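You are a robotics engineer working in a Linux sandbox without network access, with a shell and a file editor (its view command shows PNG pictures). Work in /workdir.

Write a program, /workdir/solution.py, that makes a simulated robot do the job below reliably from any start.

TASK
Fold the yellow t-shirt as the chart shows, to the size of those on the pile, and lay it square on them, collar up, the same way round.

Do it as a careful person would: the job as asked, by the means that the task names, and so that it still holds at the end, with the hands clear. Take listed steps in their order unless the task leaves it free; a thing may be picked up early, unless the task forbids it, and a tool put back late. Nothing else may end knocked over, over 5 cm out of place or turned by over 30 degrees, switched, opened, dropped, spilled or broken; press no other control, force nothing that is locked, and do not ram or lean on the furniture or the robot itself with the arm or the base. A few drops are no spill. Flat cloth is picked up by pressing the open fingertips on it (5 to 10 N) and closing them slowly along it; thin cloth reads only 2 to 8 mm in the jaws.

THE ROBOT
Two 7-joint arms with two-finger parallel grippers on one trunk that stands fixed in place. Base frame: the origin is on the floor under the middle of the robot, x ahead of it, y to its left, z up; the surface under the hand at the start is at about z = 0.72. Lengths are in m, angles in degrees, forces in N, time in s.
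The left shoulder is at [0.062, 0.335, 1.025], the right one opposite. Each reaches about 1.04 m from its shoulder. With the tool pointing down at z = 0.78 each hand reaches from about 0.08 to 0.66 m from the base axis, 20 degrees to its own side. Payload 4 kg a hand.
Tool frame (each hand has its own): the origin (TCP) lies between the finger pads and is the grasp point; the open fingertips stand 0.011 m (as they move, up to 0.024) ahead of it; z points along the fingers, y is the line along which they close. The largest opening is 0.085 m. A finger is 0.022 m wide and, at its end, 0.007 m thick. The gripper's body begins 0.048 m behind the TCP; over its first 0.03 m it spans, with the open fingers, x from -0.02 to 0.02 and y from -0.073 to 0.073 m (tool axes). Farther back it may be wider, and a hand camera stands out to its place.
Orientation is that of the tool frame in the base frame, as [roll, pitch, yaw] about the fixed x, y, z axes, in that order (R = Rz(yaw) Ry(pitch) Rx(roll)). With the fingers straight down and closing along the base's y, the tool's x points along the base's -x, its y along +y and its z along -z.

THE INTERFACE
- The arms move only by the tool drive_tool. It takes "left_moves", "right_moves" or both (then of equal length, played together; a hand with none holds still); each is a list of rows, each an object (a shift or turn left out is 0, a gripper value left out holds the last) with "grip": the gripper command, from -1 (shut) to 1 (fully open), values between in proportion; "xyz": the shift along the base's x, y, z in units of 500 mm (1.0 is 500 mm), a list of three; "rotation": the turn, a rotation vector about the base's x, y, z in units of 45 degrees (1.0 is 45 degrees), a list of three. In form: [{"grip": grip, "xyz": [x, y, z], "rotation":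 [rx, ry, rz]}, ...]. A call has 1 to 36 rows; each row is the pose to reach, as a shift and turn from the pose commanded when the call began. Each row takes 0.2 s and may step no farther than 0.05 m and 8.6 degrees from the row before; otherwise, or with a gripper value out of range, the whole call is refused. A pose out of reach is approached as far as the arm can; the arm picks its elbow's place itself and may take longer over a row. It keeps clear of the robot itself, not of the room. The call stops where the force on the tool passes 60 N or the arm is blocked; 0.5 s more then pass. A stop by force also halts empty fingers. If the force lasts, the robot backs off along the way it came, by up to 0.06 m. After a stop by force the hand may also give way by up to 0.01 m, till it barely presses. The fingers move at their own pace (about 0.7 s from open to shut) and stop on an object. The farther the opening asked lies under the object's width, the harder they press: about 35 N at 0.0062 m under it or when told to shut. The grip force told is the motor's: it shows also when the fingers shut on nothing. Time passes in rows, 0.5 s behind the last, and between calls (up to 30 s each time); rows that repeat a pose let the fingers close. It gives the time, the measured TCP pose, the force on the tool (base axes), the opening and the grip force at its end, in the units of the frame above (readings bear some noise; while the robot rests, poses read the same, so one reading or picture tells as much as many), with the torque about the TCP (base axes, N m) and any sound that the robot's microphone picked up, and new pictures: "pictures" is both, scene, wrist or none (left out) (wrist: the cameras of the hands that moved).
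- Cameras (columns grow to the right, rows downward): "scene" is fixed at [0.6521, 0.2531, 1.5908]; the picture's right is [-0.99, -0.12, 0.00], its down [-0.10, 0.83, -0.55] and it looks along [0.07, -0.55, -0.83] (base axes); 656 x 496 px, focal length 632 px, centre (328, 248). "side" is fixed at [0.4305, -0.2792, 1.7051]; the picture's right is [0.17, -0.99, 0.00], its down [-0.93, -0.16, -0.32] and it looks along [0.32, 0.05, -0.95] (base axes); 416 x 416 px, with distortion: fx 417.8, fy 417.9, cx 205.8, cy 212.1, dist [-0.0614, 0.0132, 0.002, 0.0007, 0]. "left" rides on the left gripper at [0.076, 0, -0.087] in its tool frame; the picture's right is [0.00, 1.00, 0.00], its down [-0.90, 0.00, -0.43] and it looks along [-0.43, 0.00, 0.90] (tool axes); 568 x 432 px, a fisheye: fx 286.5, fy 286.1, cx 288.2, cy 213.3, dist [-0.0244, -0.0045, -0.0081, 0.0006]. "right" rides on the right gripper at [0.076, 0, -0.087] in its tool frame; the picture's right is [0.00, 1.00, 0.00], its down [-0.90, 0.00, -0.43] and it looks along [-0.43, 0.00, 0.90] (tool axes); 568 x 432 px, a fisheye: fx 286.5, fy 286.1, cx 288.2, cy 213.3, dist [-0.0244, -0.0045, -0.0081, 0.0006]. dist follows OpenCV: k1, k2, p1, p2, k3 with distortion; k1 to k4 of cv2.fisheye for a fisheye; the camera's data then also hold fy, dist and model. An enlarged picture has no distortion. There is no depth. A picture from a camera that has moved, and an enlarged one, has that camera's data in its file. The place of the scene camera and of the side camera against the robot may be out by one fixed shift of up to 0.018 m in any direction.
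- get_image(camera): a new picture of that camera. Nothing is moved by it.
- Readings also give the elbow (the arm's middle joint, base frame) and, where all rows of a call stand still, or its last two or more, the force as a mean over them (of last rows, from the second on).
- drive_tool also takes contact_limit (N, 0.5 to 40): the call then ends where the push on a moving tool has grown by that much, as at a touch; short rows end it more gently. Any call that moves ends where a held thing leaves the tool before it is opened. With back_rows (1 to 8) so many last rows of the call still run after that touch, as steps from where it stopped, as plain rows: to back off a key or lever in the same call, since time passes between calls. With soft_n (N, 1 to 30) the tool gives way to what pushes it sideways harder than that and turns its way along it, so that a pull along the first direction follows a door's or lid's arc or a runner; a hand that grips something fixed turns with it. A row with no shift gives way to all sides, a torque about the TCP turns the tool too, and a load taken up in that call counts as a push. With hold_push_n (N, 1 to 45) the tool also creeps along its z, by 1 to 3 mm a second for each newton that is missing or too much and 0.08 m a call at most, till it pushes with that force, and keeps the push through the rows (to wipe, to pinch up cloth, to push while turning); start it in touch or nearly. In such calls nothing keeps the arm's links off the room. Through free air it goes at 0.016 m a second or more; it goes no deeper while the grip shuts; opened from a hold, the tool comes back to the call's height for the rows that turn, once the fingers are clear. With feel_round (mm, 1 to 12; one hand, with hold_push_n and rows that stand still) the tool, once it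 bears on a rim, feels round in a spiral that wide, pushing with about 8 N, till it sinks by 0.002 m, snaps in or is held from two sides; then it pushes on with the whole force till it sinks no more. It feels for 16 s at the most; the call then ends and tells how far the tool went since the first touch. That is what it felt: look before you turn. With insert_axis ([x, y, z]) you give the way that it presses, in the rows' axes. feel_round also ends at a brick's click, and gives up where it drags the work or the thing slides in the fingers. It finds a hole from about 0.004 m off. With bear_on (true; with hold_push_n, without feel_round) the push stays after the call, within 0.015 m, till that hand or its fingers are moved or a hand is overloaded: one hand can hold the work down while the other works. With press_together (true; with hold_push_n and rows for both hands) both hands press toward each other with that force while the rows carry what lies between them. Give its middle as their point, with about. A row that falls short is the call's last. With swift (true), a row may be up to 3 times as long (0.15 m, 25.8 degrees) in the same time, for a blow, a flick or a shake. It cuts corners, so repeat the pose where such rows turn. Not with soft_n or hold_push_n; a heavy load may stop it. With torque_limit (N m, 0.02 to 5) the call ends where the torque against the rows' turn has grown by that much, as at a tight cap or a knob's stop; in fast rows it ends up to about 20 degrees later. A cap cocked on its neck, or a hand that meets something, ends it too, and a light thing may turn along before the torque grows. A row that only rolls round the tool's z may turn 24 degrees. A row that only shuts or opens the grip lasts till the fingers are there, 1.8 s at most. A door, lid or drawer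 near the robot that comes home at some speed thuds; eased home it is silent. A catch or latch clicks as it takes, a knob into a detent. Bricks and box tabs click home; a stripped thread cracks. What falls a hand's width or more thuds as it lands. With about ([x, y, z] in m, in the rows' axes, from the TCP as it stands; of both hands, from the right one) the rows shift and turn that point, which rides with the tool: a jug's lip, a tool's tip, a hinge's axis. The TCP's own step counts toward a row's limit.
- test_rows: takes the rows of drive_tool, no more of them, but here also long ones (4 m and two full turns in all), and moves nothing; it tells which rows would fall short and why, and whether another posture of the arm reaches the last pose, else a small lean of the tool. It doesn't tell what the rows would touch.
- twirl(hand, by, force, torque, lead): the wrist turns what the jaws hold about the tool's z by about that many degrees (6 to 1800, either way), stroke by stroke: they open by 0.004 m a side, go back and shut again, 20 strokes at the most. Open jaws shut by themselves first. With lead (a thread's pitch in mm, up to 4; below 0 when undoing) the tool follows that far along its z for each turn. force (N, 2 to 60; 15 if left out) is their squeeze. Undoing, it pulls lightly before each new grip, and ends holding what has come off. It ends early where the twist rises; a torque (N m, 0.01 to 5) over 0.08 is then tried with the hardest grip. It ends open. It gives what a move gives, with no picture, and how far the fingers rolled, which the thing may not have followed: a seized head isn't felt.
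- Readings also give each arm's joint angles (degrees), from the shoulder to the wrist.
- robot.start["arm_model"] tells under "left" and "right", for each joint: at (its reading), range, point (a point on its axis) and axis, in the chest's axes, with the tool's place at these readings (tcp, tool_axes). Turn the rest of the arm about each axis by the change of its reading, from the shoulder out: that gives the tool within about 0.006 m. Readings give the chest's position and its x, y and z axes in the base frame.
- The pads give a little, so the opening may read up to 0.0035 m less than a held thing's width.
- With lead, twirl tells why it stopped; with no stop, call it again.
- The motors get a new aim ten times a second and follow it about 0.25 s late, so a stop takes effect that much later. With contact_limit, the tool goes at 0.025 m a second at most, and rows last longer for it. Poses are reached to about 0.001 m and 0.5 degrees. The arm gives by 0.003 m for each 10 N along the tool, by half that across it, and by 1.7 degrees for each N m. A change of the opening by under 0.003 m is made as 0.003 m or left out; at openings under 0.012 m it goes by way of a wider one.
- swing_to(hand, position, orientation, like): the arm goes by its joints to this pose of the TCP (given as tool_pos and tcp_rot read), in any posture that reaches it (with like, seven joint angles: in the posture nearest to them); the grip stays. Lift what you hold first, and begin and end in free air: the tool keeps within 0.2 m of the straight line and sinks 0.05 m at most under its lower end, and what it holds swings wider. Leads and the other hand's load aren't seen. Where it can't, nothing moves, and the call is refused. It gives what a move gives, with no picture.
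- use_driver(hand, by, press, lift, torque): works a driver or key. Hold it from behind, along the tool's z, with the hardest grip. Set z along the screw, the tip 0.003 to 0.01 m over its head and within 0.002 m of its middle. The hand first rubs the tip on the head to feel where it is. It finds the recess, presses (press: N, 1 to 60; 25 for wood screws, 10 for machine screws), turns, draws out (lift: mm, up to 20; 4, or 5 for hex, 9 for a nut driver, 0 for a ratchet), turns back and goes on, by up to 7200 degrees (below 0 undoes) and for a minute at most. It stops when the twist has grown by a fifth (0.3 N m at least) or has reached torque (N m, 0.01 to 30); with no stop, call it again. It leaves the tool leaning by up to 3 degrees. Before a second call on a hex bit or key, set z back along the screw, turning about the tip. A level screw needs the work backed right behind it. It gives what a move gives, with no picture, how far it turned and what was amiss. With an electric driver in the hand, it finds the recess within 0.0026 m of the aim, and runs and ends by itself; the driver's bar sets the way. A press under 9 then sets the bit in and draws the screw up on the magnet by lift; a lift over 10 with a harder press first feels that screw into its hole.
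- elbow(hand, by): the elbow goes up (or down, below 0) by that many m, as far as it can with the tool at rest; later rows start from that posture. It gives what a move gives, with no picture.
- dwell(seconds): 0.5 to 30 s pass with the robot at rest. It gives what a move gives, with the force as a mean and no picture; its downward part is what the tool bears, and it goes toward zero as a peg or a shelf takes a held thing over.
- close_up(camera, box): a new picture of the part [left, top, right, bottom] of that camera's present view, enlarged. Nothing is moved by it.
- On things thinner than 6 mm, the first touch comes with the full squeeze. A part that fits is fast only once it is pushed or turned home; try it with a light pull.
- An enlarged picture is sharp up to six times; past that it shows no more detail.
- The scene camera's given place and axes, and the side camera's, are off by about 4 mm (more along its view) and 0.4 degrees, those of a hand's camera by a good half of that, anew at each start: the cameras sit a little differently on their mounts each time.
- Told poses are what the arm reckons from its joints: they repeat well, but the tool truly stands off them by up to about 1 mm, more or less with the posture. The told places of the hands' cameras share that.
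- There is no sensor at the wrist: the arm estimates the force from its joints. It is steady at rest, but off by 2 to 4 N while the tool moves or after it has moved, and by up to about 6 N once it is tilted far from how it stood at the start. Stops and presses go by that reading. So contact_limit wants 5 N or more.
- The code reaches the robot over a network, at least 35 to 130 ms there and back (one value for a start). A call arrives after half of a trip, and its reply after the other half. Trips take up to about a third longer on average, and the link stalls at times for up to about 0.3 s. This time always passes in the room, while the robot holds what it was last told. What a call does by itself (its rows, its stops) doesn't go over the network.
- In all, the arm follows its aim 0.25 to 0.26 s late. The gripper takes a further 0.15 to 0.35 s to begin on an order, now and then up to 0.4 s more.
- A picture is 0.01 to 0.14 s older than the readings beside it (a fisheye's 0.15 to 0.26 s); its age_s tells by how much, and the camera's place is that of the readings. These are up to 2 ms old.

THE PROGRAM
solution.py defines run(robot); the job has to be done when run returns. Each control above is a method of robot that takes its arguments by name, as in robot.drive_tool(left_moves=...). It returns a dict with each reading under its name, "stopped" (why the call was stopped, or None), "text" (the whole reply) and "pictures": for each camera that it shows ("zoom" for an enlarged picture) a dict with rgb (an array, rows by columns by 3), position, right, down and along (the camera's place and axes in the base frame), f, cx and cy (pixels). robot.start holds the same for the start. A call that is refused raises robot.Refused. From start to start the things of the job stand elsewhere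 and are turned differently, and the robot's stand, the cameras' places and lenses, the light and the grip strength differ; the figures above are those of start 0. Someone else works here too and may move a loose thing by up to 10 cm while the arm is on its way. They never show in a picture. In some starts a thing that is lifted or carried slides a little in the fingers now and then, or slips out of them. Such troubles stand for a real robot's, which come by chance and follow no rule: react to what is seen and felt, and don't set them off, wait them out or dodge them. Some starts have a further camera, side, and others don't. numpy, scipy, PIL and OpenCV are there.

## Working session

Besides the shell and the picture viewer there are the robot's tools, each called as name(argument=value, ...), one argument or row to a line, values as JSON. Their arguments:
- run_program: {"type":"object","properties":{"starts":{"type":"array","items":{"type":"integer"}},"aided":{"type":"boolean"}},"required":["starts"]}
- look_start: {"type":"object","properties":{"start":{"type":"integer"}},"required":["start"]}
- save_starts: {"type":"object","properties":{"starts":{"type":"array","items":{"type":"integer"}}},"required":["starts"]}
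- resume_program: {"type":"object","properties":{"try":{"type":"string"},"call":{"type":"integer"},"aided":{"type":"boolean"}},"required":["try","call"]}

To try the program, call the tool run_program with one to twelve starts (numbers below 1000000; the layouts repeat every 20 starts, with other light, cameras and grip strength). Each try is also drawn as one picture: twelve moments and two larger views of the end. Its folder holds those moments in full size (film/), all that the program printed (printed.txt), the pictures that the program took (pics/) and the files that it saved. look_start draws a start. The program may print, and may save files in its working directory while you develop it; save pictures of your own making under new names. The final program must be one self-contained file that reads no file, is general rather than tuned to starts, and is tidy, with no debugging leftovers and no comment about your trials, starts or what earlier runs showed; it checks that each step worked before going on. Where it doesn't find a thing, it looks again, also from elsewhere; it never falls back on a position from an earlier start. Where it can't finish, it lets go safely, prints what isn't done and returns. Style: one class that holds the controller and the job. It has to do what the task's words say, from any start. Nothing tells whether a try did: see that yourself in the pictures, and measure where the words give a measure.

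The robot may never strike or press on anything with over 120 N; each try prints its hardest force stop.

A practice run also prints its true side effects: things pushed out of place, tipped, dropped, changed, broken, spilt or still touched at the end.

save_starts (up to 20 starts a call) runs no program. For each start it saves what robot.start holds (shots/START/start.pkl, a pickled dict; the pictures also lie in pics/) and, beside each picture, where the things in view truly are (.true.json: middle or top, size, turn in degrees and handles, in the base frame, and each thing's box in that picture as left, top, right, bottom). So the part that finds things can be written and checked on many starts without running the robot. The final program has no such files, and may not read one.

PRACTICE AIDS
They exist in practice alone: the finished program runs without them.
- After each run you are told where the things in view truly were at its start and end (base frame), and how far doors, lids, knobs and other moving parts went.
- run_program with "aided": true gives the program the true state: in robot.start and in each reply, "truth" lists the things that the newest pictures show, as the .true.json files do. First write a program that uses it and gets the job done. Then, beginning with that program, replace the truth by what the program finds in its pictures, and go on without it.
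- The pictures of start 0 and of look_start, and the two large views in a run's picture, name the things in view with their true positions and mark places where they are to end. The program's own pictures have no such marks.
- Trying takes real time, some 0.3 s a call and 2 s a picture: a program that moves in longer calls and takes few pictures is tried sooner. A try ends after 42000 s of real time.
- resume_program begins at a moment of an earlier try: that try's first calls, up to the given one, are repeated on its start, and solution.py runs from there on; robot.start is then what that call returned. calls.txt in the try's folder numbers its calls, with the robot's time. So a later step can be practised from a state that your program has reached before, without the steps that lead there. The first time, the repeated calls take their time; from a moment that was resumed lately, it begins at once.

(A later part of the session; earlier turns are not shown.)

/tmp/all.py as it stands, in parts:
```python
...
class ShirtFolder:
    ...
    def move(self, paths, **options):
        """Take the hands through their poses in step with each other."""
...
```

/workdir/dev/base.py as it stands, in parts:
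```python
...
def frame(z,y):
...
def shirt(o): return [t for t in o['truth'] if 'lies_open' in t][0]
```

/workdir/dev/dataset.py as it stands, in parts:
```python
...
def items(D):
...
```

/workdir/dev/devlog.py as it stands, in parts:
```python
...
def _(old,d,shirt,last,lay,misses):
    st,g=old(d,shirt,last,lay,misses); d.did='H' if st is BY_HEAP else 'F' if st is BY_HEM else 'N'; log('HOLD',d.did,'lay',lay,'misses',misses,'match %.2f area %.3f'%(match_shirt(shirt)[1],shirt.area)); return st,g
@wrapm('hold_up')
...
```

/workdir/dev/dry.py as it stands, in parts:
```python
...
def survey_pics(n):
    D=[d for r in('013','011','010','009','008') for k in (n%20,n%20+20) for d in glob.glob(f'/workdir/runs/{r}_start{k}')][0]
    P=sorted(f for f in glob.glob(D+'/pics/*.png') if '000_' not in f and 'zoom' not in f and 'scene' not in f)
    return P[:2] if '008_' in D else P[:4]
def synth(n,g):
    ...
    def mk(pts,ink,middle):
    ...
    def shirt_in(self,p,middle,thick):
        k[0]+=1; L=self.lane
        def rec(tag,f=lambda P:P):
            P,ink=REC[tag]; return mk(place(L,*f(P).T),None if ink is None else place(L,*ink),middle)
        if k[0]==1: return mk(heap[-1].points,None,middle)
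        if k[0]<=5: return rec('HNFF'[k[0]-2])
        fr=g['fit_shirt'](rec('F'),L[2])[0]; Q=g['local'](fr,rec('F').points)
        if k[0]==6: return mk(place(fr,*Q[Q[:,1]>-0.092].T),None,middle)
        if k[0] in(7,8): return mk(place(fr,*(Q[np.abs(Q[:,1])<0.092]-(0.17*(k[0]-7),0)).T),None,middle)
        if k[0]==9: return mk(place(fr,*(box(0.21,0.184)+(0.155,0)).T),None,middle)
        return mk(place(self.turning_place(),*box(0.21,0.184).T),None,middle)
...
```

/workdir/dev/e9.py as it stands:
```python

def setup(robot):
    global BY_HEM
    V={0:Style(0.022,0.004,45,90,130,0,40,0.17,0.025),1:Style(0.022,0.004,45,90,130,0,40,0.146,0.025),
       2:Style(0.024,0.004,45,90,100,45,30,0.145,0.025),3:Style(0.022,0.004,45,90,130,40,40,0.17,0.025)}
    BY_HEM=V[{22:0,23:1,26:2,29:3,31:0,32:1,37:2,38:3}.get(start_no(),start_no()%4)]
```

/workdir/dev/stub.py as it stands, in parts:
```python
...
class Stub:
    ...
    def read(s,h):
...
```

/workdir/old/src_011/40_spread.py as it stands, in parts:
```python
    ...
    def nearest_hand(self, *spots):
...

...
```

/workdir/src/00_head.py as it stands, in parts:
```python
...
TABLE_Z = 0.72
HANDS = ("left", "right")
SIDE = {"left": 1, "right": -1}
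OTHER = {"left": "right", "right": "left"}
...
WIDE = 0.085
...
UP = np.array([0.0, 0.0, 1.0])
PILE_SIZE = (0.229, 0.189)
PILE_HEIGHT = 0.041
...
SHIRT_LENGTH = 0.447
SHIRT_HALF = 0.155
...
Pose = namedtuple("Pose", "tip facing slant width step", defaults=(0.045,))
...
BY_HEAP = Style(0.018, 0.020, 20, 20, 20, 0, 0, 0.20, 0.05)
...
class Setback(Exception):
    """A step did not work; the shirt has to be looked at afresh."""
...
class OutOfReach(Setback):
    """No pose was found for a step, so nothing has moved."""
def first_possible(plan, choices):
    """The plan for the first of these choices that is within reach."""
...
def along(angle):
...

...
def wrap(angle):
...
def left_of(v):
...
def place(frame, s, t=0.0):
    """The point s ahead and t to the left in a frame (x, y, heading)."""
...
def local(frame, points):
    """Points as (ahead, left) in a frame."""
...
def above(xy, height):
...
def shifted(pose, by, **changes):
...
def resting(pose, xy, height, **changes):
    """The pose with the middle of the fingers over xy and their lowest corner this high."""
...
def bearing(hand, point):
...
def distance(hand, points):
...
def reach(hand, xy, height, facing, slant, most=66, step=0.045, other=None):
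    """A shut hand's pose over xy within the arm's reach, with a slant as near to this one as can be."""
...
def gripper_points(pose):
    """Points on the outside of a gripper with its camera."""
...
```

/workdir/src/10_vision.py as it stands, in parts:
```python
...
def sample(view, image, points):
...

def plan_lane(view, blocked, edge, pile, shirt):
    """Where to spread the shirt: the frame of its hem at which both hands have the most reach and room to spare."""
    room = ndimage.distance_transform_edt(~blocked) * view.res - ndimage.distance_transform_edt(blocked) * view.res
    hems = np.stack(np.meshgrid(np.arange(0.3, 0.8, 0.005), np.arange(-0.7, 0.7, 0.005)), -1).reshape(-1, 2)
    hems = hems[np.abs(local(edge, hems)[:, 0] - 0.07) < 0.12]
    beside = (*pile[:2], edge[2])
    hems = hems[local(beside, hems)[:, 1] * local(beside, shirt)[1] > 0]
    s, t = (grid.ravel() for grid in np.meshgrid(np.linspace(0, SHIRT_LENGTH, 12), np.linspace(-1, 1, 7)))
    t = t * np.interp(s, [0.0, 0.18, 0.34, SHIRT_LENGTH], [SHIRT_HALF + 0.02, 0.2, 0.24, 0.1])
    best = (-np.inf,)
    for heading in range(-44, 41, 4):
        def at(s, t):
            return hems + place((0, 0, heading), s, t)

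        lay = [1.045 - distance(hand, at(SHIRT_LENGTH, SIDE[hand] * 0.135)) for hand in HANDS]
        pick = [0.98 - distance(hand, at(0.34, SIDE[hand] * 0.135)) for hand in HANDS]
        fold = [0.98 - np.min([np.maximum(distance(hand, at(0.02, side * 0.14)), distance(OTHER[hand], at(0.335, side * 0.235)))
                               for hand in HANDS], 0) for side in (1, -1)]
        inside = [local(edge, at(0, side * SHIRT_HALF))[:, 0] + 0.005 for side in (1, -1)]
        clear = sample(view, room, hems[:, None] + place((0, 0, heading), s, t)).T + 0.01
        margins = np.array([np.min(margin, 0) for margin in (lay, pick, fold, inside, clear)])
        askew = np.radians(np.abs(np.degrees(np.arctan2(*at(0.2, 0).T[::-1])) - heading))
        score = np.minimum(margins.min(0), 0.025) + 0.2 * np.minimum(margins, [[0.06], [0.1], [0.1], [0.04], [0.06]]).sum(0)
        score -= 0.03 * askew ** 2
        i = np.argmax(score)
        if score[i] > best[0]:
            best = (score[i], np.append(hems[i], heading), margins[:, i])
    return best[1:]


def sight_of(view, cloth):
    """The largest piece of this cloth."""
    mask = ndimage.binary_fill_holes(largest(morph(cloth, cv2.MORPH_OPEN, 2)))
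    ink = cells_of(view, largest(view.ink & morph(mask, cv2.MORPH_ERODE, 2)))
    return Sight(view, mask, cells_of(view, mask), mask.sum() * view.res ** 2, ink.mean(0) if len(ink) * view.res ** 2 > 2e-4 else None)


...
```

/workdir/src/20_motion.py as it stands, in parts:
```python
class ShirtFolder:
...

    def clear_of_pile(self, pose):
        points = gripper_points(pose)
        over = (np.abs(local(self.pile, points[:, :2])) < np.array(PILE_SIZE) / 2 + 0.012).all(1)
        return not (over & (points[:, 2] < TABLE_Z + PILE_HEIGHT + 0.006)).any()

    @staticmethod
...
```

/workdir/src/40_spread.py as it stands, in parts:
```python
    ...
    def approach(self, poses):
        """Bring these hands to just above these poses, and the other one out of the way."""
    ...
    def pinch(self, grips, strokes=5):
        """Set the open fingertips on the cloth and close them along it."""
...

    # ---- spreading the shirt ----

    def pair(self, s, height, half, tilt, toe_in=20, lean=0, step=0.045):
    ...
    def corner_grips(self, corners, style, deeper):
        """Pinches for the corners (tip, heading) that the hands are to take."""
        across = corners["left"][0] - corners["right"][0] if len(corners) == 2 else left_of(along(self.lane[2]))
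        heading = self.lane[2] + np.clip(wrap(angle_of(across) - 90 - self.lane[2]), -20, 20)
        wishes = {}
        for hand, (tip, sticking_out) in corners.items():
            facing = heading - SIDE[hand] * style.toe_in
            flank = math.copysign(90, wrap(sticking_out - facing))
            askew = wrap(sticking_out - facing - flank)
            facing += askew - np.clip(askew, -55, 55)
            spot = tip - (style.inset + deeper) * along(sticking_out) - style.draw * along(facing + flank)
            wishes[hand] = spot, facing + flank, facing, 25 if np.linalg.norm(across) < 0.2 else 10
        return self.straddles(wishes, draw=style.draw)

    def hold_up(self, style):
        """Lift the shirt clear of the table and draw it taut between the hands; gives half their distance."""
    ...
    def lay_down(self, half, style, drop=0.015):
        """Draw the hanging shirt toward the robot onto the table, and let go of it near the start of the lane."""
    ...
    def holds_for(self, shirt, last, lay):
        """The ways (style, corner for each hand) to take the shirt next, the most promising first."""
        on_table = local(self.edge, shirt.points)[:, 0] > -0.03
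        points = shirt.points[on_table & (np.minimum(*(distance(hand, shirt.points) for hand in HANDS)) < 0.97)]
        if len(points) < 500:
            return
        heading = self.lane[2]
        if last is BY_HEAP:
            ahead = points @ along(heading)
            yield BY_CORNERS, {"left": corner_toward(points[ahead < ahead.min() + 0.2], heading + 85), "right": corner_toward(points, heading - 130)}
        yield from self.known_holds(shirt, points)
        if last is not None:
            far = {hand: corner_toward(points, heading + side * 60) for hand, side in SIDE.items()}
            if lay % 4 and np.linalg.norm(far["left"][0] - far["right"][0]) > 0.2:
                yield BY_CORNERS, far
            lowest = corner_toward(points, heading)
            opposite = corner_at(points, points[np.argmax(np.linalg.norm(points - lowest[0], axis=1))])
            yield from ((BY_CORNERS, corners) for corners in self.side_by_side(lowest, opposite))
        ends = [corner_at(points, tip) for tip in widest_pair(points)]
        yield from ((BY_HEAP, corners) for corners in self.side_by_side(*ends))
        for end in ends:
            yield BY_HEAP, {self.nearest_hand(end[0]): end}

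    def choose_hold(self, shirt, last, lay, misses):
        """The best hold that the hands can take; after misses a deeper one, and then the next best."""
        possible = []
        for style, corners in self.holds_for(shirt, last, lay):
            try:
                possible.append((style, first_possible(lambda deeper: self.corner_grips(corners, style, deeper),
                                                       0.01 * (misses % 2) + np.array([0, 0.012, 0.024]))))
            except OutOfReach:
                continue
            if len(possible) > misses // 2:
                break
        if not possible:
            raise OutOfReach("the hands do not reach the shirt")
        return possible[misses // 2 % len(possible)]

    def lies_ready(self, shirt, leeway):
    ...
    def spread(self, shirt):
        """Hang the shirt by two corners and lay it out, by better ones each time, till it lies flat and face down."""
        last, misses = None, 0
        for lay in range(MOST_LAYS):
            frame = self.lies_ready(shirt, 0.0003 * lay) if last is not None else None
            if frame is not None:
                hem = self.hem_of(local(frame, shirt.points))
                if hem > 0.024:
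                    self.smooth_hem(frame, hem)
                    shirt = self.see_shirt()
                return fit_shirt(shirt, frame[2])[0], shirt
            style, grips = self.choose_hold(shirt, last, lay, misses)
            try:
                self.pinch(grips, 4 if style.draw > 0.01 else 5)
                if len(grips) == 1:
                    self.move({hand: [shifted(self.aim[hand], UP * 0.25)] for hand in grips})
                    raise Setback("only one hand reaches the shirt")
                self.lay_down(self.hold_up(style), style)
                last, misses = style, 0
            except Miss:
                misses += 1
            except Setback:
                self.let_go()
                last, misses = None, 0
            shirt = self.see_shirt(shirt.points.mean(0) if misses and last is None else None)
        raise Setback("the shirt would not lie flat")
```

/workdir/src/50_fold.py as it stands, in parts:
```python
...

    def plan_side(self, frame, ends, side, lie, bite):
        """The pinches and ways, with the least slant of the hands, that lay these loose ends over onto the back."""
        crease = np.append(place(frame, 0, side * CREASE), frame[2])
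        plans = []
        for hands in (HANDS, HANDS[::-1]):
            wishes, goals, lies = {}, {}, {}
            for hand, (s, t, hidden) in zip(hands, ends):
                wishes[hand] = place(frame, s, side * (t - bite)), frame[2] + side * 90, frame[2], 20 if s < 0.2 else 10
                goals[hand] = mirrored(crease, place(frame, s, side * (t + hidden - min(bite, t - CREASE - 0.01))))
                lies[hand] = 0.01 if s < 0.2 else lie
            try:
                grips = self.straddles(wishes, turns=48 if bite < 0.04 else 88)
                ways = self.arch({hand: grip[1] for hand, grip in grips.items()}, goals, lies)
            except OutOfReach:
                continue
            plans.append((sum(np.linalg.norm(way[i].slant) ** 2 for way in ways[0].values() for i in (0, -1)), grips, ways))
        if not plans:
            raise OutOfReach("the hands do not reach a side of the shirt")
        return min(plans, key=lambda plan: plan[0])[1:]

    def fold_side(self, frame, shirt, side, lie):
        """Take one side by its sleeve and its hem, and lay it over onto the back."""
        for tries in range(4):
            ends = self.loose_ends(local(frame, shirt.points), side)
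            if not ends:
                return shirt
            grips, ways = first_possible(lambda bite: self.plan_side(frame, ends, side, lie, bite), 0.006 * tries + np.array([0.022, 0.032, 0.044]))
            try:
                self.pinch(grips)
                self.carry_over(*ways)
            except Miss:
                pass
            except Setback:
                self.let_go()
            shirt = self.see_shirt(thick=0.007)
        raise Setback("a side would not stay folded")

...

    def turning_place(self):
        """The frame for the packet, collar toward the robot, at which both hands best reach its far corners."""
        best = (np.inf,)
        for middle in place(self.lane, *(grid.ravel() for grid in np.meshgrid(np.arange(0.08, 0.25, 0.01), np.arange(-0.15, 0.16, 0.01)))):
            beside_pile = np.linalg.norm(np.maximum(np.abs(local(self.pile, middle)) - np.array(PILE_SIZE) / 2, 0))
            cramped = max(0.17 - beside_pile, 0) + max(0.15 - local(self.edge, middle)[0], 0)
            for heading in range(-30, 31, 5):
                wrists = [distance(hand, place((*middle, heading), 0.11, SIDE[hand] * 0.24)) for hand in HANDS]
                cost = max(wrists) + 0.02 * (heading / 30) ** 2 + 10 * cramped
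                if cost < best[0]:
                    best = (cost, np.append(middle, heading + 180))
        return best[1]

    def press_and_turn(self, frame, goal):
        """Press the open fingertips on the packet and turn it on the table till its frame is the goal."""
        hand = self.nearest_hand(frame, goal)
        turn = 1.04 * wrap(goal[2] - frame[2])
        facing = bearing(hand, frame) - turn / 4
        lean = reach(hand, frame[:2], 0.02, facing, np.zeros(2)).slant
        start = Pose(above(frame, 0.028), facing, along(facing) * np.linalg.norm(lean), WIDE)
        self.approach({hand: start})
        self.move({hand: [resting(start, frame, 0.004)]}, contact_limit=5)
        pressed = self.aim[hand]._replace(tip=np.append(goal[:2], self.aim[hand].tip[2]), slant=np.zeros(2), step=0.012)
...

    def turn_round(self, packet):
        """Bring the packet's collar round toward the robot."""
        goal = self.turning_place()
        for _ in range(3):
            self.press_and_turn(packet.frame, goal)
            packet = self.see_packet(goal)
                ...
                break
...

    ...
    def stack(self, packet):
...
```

```bash
cd /workdir; python3 - <<'E'
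p='/workdir/src/50_fold.py'; s=open(p).read()
a=s.index('    def turning_place'); b=s.index('    def press_and_turn')
s=s[:a]+'''    def turning_place(self):
        """The frame for the packet, collar toward the robot, at which both hands best reach its far corners."""
        middles = place(self.lane, *(grid.ravel() for grid in np.meshgrid(np.arange(0.08, 0.25, 0.01), np.arange(-0.15, 0.16, 0.01))))
        cramped = np.maximum(0.17 - self.from_pile(middles), 0) + np.maximum(0.15 - local(self.edge, middles)[:, 0], 0)
        best = (np.inf,)
        for heading in range(-30, 31, 5):
            wrists = [distance(hand, middles + place((0, 0, heading), 0.11, side * 0.24)) for hand, side in SIDE.items()]
            grippers = [self.from_pile(middles + place((0, 0, heading), 0.08, side * 0.16)) for side in (1, -1)]
            cost = np.max(wrists, 0) + 0.02 * (heading / 30) ** 2 + 10 * (cramped + np.maximum(0.05 - np.min(grippers, 0), 0))
            if cost.min() < best[0]:
                best = (cost.min(), np.append(middles[np.argmin(cost)], heading + 180))
        return best[1]

'''+s[b:]
s=s.replace('''        for hands in (HANDS, HANDS[::-1]):
            wishes, goals, lies = {}, {}, {}''','''        for hands in (HANDS, HANDS[::-1]):
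            wishes, goals, lies = {}, {}, {}''')
s=s.replace('''            grips, ways = first_possible(lambda bite: self.plan_side(frame, ends, side, lie, bite), 0.006 * tries + np.array([0.022, 0.032, 0.044]))
''','''            choices = [(taken, bite + 0.006 * tries) for taken in (ends, ends[-1:], ends[:1]) for bite in (0.022, 0.032, 0.044)]
            grips, ways = first_possible(lambda choice: self.plan_side(frame, side, lie, *choice), choices)
''')
s=s.replace('def plan_side(self, frame, ends, side, lie, bite):','def plan_side(self, frame, side, lie, ends, bite):')
s=s.replace('for tries in range(4):','for tries in range(5):')
open(p,'w').write(s)
p='/workdir/src/20_motion.py'; s=open(p).read()
s=s.replace('''    def clear_of_pile(self, pose):
        points = gripper_points(pose)
        over = (np.abs(local(self.pile, points[:, :2])) < np.array(PILE_SIZE) / 2 + 0.012).all(1)
        return not (over & (points[:, 2] < TABLE_Z + PILE_HEIGHT + 0.006)).any()
''','''    def from_pile(self, points):
        return np.linalg.norm(np.maximum(np.abs(local(self.pile, points)) - np.array(PILE_SIZE) / 2, 0), axis=-1)

    def clear_of_pile(self, pose):
        points = gripper_points(pose)
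        return not ((self.from_pile(points[:, :2]) < 0.012) & (points[:, 2] < TABLE_Z + PILE_HEIGHT + 0.006)).any()
''')
open(p,'w').write(s)
p='/workdir/src/10_vision.py'; s=open(p).read()
a=s.index('def plan_lane'); b=s.index('def sight_of')
s=s[:a]+'''def plan_lane(view, blocked, edge, pile, shirt):
    """Where to spread the shirt: the frame of its hem at which both hands have the most reach and room to spare."""
    room = (ndimage.distance_transform_edt(~blocked) - ndimage.distance_transform_edt(blocked)) * view.res
    hems = np.stack(np.meshgrid(np.arange(0.3, 0.8, 0.005), np.arange(-0.7, 0.7, 0.005)), -1).reshape(-1, 2)
    hems = hems[np.abs(local(edge, hems)[:, 0] - 0.07) < 0.12]
    beside = (*pile[:2], edge[2])
    hems = hems[local(beside, hems)[:, 1] * np.sign(local(beside, shirt)[1]) > 0.2]
    s, t = (grid.ravel() for grid in np.meshgrid(np.linspace(0, SHIRT_LENGTH, 12), np.linspace(-1, 1, 7)))
    body, sleeves = (t * np.interp(s, [0.0, 0.18, 0.34, SHIRT_LENGTH], half) for half in ([0.175, 0.175, 0.165, 0.06], [0.175, 0.2, 0.24, 0.1]))
    best = (-np.inf,)
    for heading in range(-44, 41, 4):
        def at(s, t):
            return hems + place((0, 0, heading), s, t)

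        def clearance(t):
            return sample(view, room, hems[:, None] + place((0, 0, heading), s, t)).min(1)

        lay = [1.045 - distance(hand, at(SHIRT_LENGTH, SIDE[hand] * 0.135)) for hand in HANDS]
        pick = [0.98 - distance(hand, at(0.34, SIDE[hand] * 0.135)) for hand in HANDS]
        fold = [0.98 - np.min([np.maximum(distance(hand, at(0.02, side * 0.14)), distance(OTHER[hand], at(0.335, side * 0.215)))
                               for hand in HANDS], 0) for side in (1, -1)]
        inside = [local(edge, at(0, side * SHIRT_HALF))[:, 0] + 0.005 for side in (1, -1)]
        spare = clearance(sleeves) + 0.01
        clear = [2 * clearance(body), spare, ] if False else [2 * clearance(body), np.maximum(spare, 0.3 * spare)]
        margins = np.array([np.min(margin, 0) for margin in (lay, pick, fold, inside, clear)])
        askew = np.radians(np.abs(np.degrees(np.arctan2(*at(0.2, 0).T[::-1])) - heading))
        score = np.minimum(margins.min(0), 0.025) + 0.2 * np.minimum(margins, [[0.06], [0.1], [0.1], [0.04], [0.06]]).sum(0)
        score -= 0.03 * askew ** 2
        i = np.argmax(score)
        if score[i] > best[0]:
            best = (score[i], np.append(hems[i], heading), margins[:, i])
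    return best[1:]


'''.replace('[2 * clearance(body), spare, ] if False else ','')+s[b:]
open(p,'w').write(s)
E
sed -i "s/for r in('013','011','010','009','008') for k in (n%20,n%20+20)/for r in('016','015','014','013','011','010','009','008') for k in (n%20,n%20+20,n%20+40)/" dev/dry.py
dev/mk.sh dev/e9.py; (python3 dev/dry.py 2 3 9 11 12 1 > /tmp/d1.txt 2>&1 & python3 dev/dry.py 14 15 16 18 13 > /tmp/d2.txt 2>&1; wait); cat /tmp/d1.txt /tmp/d2.txt;  python3 dev/maps.py 2 9 11 14 15 16 3 12 18
```

```text
2 t 162 emin -0.45 gap 0.035 at 96 [] 0 [] [' (.530,.285,.000) (.010,.038,.080,.007,.015) SHIRT (']
3 t 178 emin -0.70 gap -0.009 at 107 [] 0 [] [' (.625,-.325,16.000) (.007,.023,-.021,-.025,.062) SH']
9 t 152 emin -0.42 gap 0.024 at 136 [] 0 ['SETBACK only one hand reaches the shirt', 'SETBACK only one hand reaches the shirt'] [' (.505,.375,.000) (-.014,.010,.016,-.014,-.012) SHIR']
11 t 173 emin -0.61 gap 0.009 at 104 [] 0 [] [' (.505,.265,.000) (.041,.070,.110,.028,.029) SHIRT (']
12 t 166 emin -0.48 gap 0.027 at 108 [] 0 [] [' (.560,.220,-4.000) (.033,.062,.103,.024,.026) SHIRT']
1 t 176 emin -0.71 gap 0.010 at 108 [] 0 [] [' (.575,-.310,16.000) (.058,.074,.021,.020,.087) SHIR']
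14 t 170 emin -0.32 gap 0.007 at 90 [] 0 [] [' (.465,.375,.000) (.020,.042,.034,-.005,-.006) SHIRT']
15 t 168 emin -0.36 gap 0.020 at 152 [] 0 [] [' (.470,.360,.000) (.024,.047,.045,-.002,-.006) SHIRT']
16 t 168 emin -0.37 gap 0.015 at 152 [] 0 [] [' (.460,.380,.000) (.021,.043,.032,-.016,-.018) SHIRT']
18 t 175 emin -0.57 gap 0.019 at 102 [] 0 [] [' (.500,.280,.000) (.039,.067,.100,.024,.024) SHIRT (']
13 t 178 emin -0.63 gap -0.017 at 106 [] 0 [] [' (.580,-.305,20.000) (.057,.094,.020,.020,.050) SHIR']
```

View /tmp/a.png

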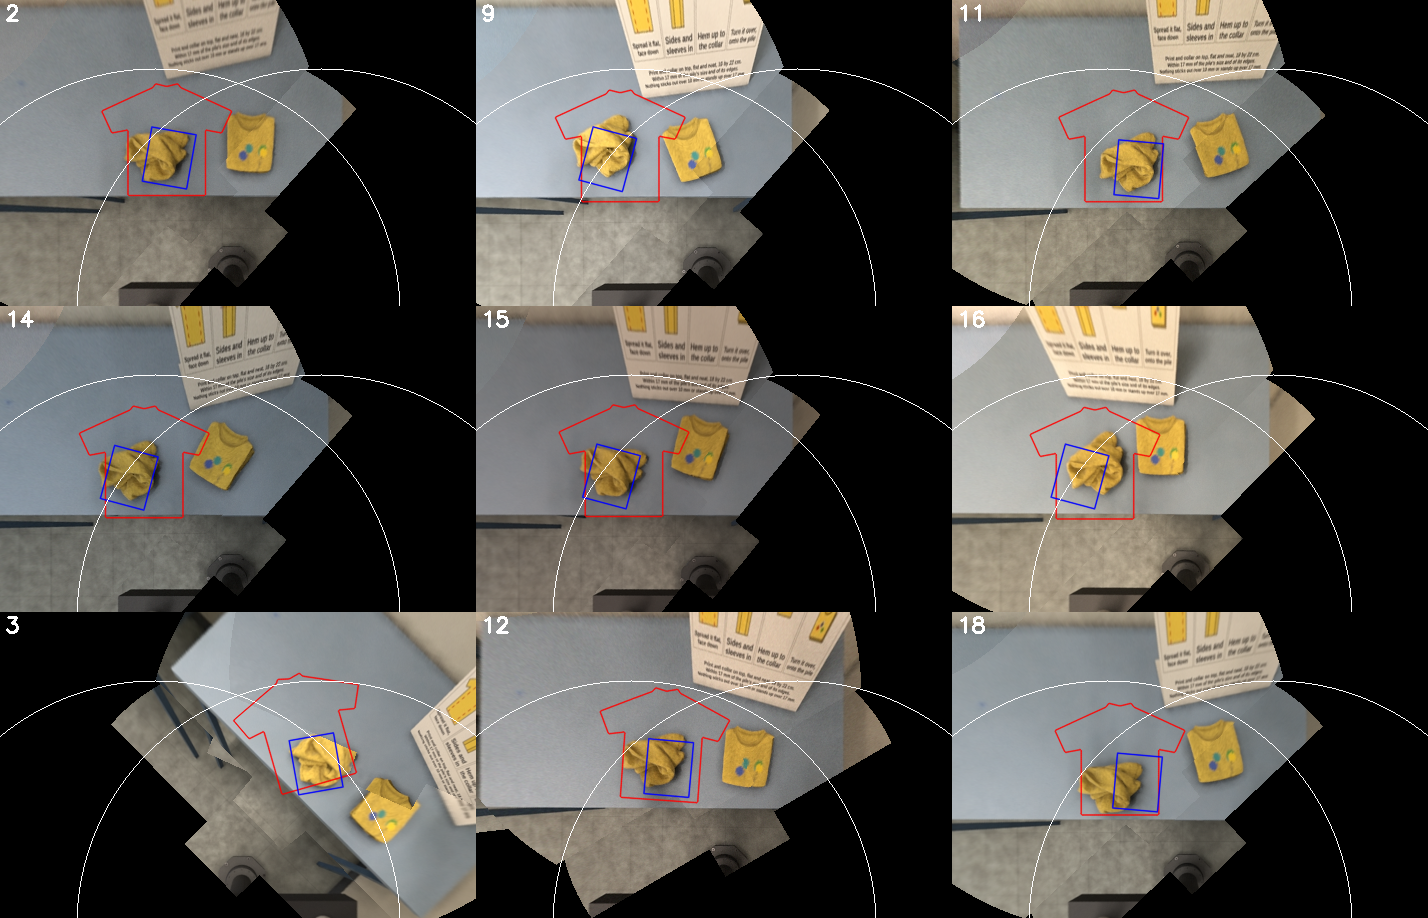

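```bash
cd /workdir; python3 - <<'E'
p='/workdir/src/10_vision.py'; s=open(p).read()
s=s.replace('np.maximum(spare, 0.3 * spare)','np.maximum(spare, 0.5 * spare)')
s=s.replace('''        score = np.minimum(margins.min(0), 0.025) + 0.2 * np.minimum(margins, [[0.06], [0.1], [0.1], [0.04], [0.06]]).sum(0)
        score -= 0.03 * askew ** 2
''','''        score = np.minimum(margins.min(0), 0.025) + 4 * np.minimum(margins.min(0), 0.005) - 0.03 * askew ** 2
        score += 0.2 * np.minimum(margins, [[0.06], [0.1], [0.1], [0.04], [0.06]]).sum(0)
''')
open(p,'w').write(s)
p='/workdir/src/50_fold.py'; s=open(p).read()
a=s.index('    def press_and_turn'); b=s.index('    def turn_round')
s=s[:a]+s[b:]
s=s.replace('self.press_and_turn(packet.frame, goal)','self.slide(packet.frame, goal, 0.028)')
open(p,'w').write(s)
p='/workdir/src/40_spread.py'; s=open(p).read()
s=s.replace('''    # ---- spreading the shirt ----
''','''    def slide(self, frame, goal, thick):
        """Press the open fingertips on the cloth in the middle of this frame, and slide and turn it on the table to the goal."""
        hand = self.nearest_hand(frame, goal)
        turn = 1.04 * wrap(goal[2] - frame[2])
        facing = bearing(hand, frame) - turn / 4
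        leans = [np.linalg.norm(reach(hand, spot[:2], 0.02, facing, np.zeros(2)).slant) for spot in (frame, goal)]
        start = Pose(above(frame, thick), facing, along(facing) * leans[0], WIDE)
        self.approach({hand: start})
        self.move({hand: [resting(start, frame, 0.004)]}, contact_limit=5)
        pressed = Pose(np.append(goal[:2], self.aim[hand].tip[2]), facing, along(bearing(hand, goal)) * leans[1], WIDE, 0.012)
        self.move({hand: [pressed._replace(facing=facing + turn * share) for share in (0.2, 1)]}, hold_push_n=8)
        self.move({hand: [shifted(self.aim[hand], UP * 0.05, step=0.025)]})

    # ---- spreading the shirt ----
''')
s=s.replace('''        across = corners["left"][0] - corners["right"][0] if len(corners) == 2 else left_of(along(self.lane[2]))
''','''        across = corners["left"][0] - corners["right"][0]
''')
s=s.replace('''        for end in ends:
            yield BY_HEAP, {self.nearest_hand(end[0]): end}
''','')
s=s.replace('''        if not possible:
            raise OutOfReach("the hands do not reach the shirt")
        return possible[misses // 2 % len(possible)]
''','''        return possible[misses // 2 % len(possible)] if possible else (None, None)
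''')
s=s.replace('''            try:
                self.pinch(grips, 4 if style.draw > 0.01 else 5)
                if len(grips) == 1:
                    self.move({hand: [shifted(self.aim[hand], UP * 0.25)] for hand in grips})
                    raise Setback("only one hand reaches the shirt")
                self.lay_down(self.hold_up(style), style)
''','''            try:
                if grips:
                    self.pinch(grips, 4 if style.draw > 0.01 else 5)
                    self.lay_down(self.hold_up(style), style)
                else:
                    self.slide((*shirt.points.mean(0), 0), (*place(self.lane, 0.14, 0.015), 0), 0.05)
''')
open(p,'w').write(s)
p='/workdir/dev/devlog.py'; s=open(p).read()
s=s.replace("d.did='H' if st is BY_HEAP else","d.did='slide' if st is None else 'H' if st is BY_HEAP else"); open(p,'w').write(s)
p='/workdir/dev/dry.py'; s=open(p).read()
s=s.replace("        if k[0]==1: return","        if getattr(self,'did','')=='slide' and k[0]==2: k[0]=1; self.did=''; P=heap[-1].points; return mk(P-P.mean(0)+place(L,0.15,0.025),None,middle)\n        if k[0]==1: return"); open(p,'w').write(s)
E
dev/mk.sh dev/e9.py; (python3 dev/dry.py 9 3 2 6 8 > /tmp/d1.txt 2>&1 & python3 dev/dry.py 14 15 16 1 7 > /tmp/d2.txt 2>&1; wait); cat /tmp/d1.txt /tmp/d2.txt; for n in 9 16 3; do grep -v "^ " /tmp/x_start$n/log.txt | grep -v "TRUTH\|EDGES" | cut -c1-200; done
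```

```text
9 t 178 emin -0.43 gap 0.005 at 94 [] 0 [] [' (.515,.400,-4.000) (-.010,.009,-.014,-.014,-.014) S']
3 t 178 emin -0.70 gap -0.012 at 108 [] 0 [] [' (.620,-.330,12.000) (-.017,.002,-.019,-.019,.046) S']
2 t 162 emin -0.45 gap 0.035 at 96 [] 0 [] [' (.530,.285,.000) (.010,.038,.080,.007,.015) SHIRT (']
6 t 162 emin -0.70 gap 0.004 at 88 [] 0 [] [' (.535,.085,4.000) (.064,.102,.126,.051,.064) SHIRT ']
8 t 161 emin -0.51 gap -0.004 at 88 [] 0 [] [' (.525,.100,4.000) (.068,.106,.131,.043,.063) SHIRT ']
14 t 171 emin -0.32 gap 0.012 at 91 [] 0 [] [' (.475,.395,.000) (.000,.022,.012,.005,.004) SHIRT (']
15 t 171 emin -0.32 gap 0.035 at 152 [] 0 [] [' (.475,.385,.000) (.006,.028,.021,.002,.005) SHIRT (']
16 t 163 emin -0.31 gap 0.015 at 147 [] 0 [] [' (.470,.420,.000) (-.010,.010,-.008,-.006,-.010) SHI']
1 t 176 emin -0.71 gap 0.010 at 108 [] 0 [] [' (.575,-.310,16.000) (.058,.074,.021,.020,.087) SHIR']
7 t 166 emin -0.69 gap 0.025 at 92 [] 0 [] [' (.530,.035,4.000) (.083,.123,.143,.045,.062) SHIRT ']
PILE (.702,.084,19.715) EDGE (.523,.298,.278) LANE (.515,.400,-4.000) (-.010,.009,-.014,-.014,-.014) SHIRT (.727,.423)
HOLD slide lay 0 misses 0 match 0.28 area 0.043
HOLD H lay 1 misses 0 match 0.28 area 0.043
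GRIPS r f36 s(53,39) l f-4 s(10,-1)
HALF 0.118 -> 0.200
HOLD N lay 2 misses 0 match 0.35 area 0.106
GRIPS r f-4 s(26,-2) l f-44 s(7,-7)
HALF 0.175 -> 0.210
HOLD N lay 3 misses 0 match 0.75 area 0.128
GRIPS r f13 s(10,2) l f-27 s(9,-5)
HALF 0.215 -> 0.210
FIT True (-.016,-.013) 6 err 0.0062 hem 0.032
GRIPS l f10 s(22,4) r f2 s(56,2)
GRIPS r f50 s(42,51) l f2 s(30,1)
STRIP (.218,.014) 7 (.405,.184)
GRIPS r f93 s(4,26) l f93 s(6,-14)
COLLAR (-.001,-.001)
PACKET (.653,.395,.932) (.211,.185) over (2,2,2,2)
PACKET (.677,.419,167.000) (.211,.185) over (3,3,3,3)
GRIPS r f29 s(30,29) l f45 s(5,20)
END 0 min
PILE (.738,.112,.334) EDGE (.481,.342,-.064) LANE (.470,.420,.000) (-.010,.010,-.008,-.006,-.010) SHIRT (.676,.361)
HOLD H lay 0 misses 0 match 0.26 area 0.041
GRIPS r f40 s(37,31) l f0 s(10,0)
HALF 0.104 -> 0.200
HOLD N lay 1 misses 0 match 0.36 area 0.106
GRIPS r f0 s(22,0) l f-40 s(8,-6)
HALF 0.175 -> 0.210
HOLD N lay 2 misses 0 match 0.76 area 0.128
GRIPS r f17 s(10,3) l f-23 s(9,-4)
HALF 0.214 -> 0.210
FIT True (-.017,-.011) 6 err 0.0065 hem 0.033
GRIPS r f6 s(22,2) l f-66 s(17,-38)
GRIPS r f54 s(39,53) l f6 s(22,2)
STRIP (.218,.012) 7 (.405,.184)
GRIPS r f97 s(2,26) l f97 s(7,-13)
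COLLAR (-.000,.000)
PACKET (.607,.424,3.595) (.211,.185) over (3,3,3,3)
PACKET (.631,.440,167.000) (.211,.185) over (3,3,3,3)
GRIPS r f45 s(27,41) l f69 s(-0,28)
END 0 min
PILE (.519,-.564,-40.305) EDGE (.534,-.269,-44.201) LANE (.620,-.330,12.000) (-.017,.002,-.019,-.019,.046) SHIRT (.721,-.338)
HOLD H lay 0 misses 0 match 0.28 area 0.038
GRIPS l f-23 s(37,-16) r f17 s(10,3)
HALF 0.116 -> 0.200
HOLD N lay 1 misses 0 match 0.35 area 0.106
GRIPS l f-28 s(21,-11) r f12 s(10,2)
HALF 0.174 -> 0.210
HOLD F lay 2 misses 0 match 0.76 area 0.128
GRIPS l f-34 s(55,-37) r f24 s(47,21)
HALF 0.136 -> 0.170
FIT True (-.017,-.011) 6 err 0.0064 hem 0.033
GRIPS l f-46 s(46,-48) r f10 s(55,10)
GRIPS r f18 s(32,10) l f18 s(63,20)
STRIP (.218,.013) 7 (.405,.184)
GRIPS l f-71 s(13,-23) r f-71 s(0,15)
COLLAR (-.000,-.001)
PACKET (.753,-.298,19.830) (.211,.185) over (3,3,3,3)
PACKET (.701,-.323,187.500) (.211,.185) over (3,4,4,4)
GRIPS l f-50 s(25,-47) r f-34 s(11,-20)
END 0 min
```

```bash
cd /workdir; ls; ls src dev runs | head -150; wc -l src/*.py
```

```text
dev
old
pics
runs
shots
solution.py
src
start0
dev:
base.py
cam.py
dataset.py
devlog.py
dry.py
e1.py
e2.py
e3.py
e4.py
e5.py
e6.py
e7.py
e8.py
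e9.py
kin.py
lib.py
maps.py
mk.sh
mont.py
multi.py
policy.py
seq.py
seq2.py
short.py
stub.py
t_survey.py

runs:
002_start2
003_start7
004_start0
004_start16
004_start17
004_start18
004_start27
004_start3
004_start4
004_start47
004_start6
004_start67
004_start7
004_start9
005_start0
006_start0
007_start107
007_start127
007_start147
007_start27
007_start47
007_start67
007_start7
007_start87
008_start0
008_start1
008_start2
008_start3
008_start4
008_start5
008_start6
008_start7
008_start8
008_start9
009_start1
009_start11
009_start12
009_start13
009_start14
009_start15
009_start16
009_start18
009_start19
009_start2
009_start3
009_start9
010_start0
010_start1
010_start11
010_start12
010_start14
010_start18
010_start19
010_start2
011_start0
011_start1
011_start11
011_start12
011_start14
011_start18
011_start19
011_start7
012_start7
013_start0
013_start1
013_start10
013_start19
013_start20
013_start27
013_start30
013_start7

src:
00_head.py
10_vision.py
20_motion.py
30_survey.py
40_spread.py
50_fold.py
60_job.py
  218 src/00_head.py
  273 src/10_vision.py
  115 src/20_motion.py
   77 src/30_survey.py
  249 src/40_spread.py
  226 src/50_fold.py
   20 src/60_job.py
 1178 total
```

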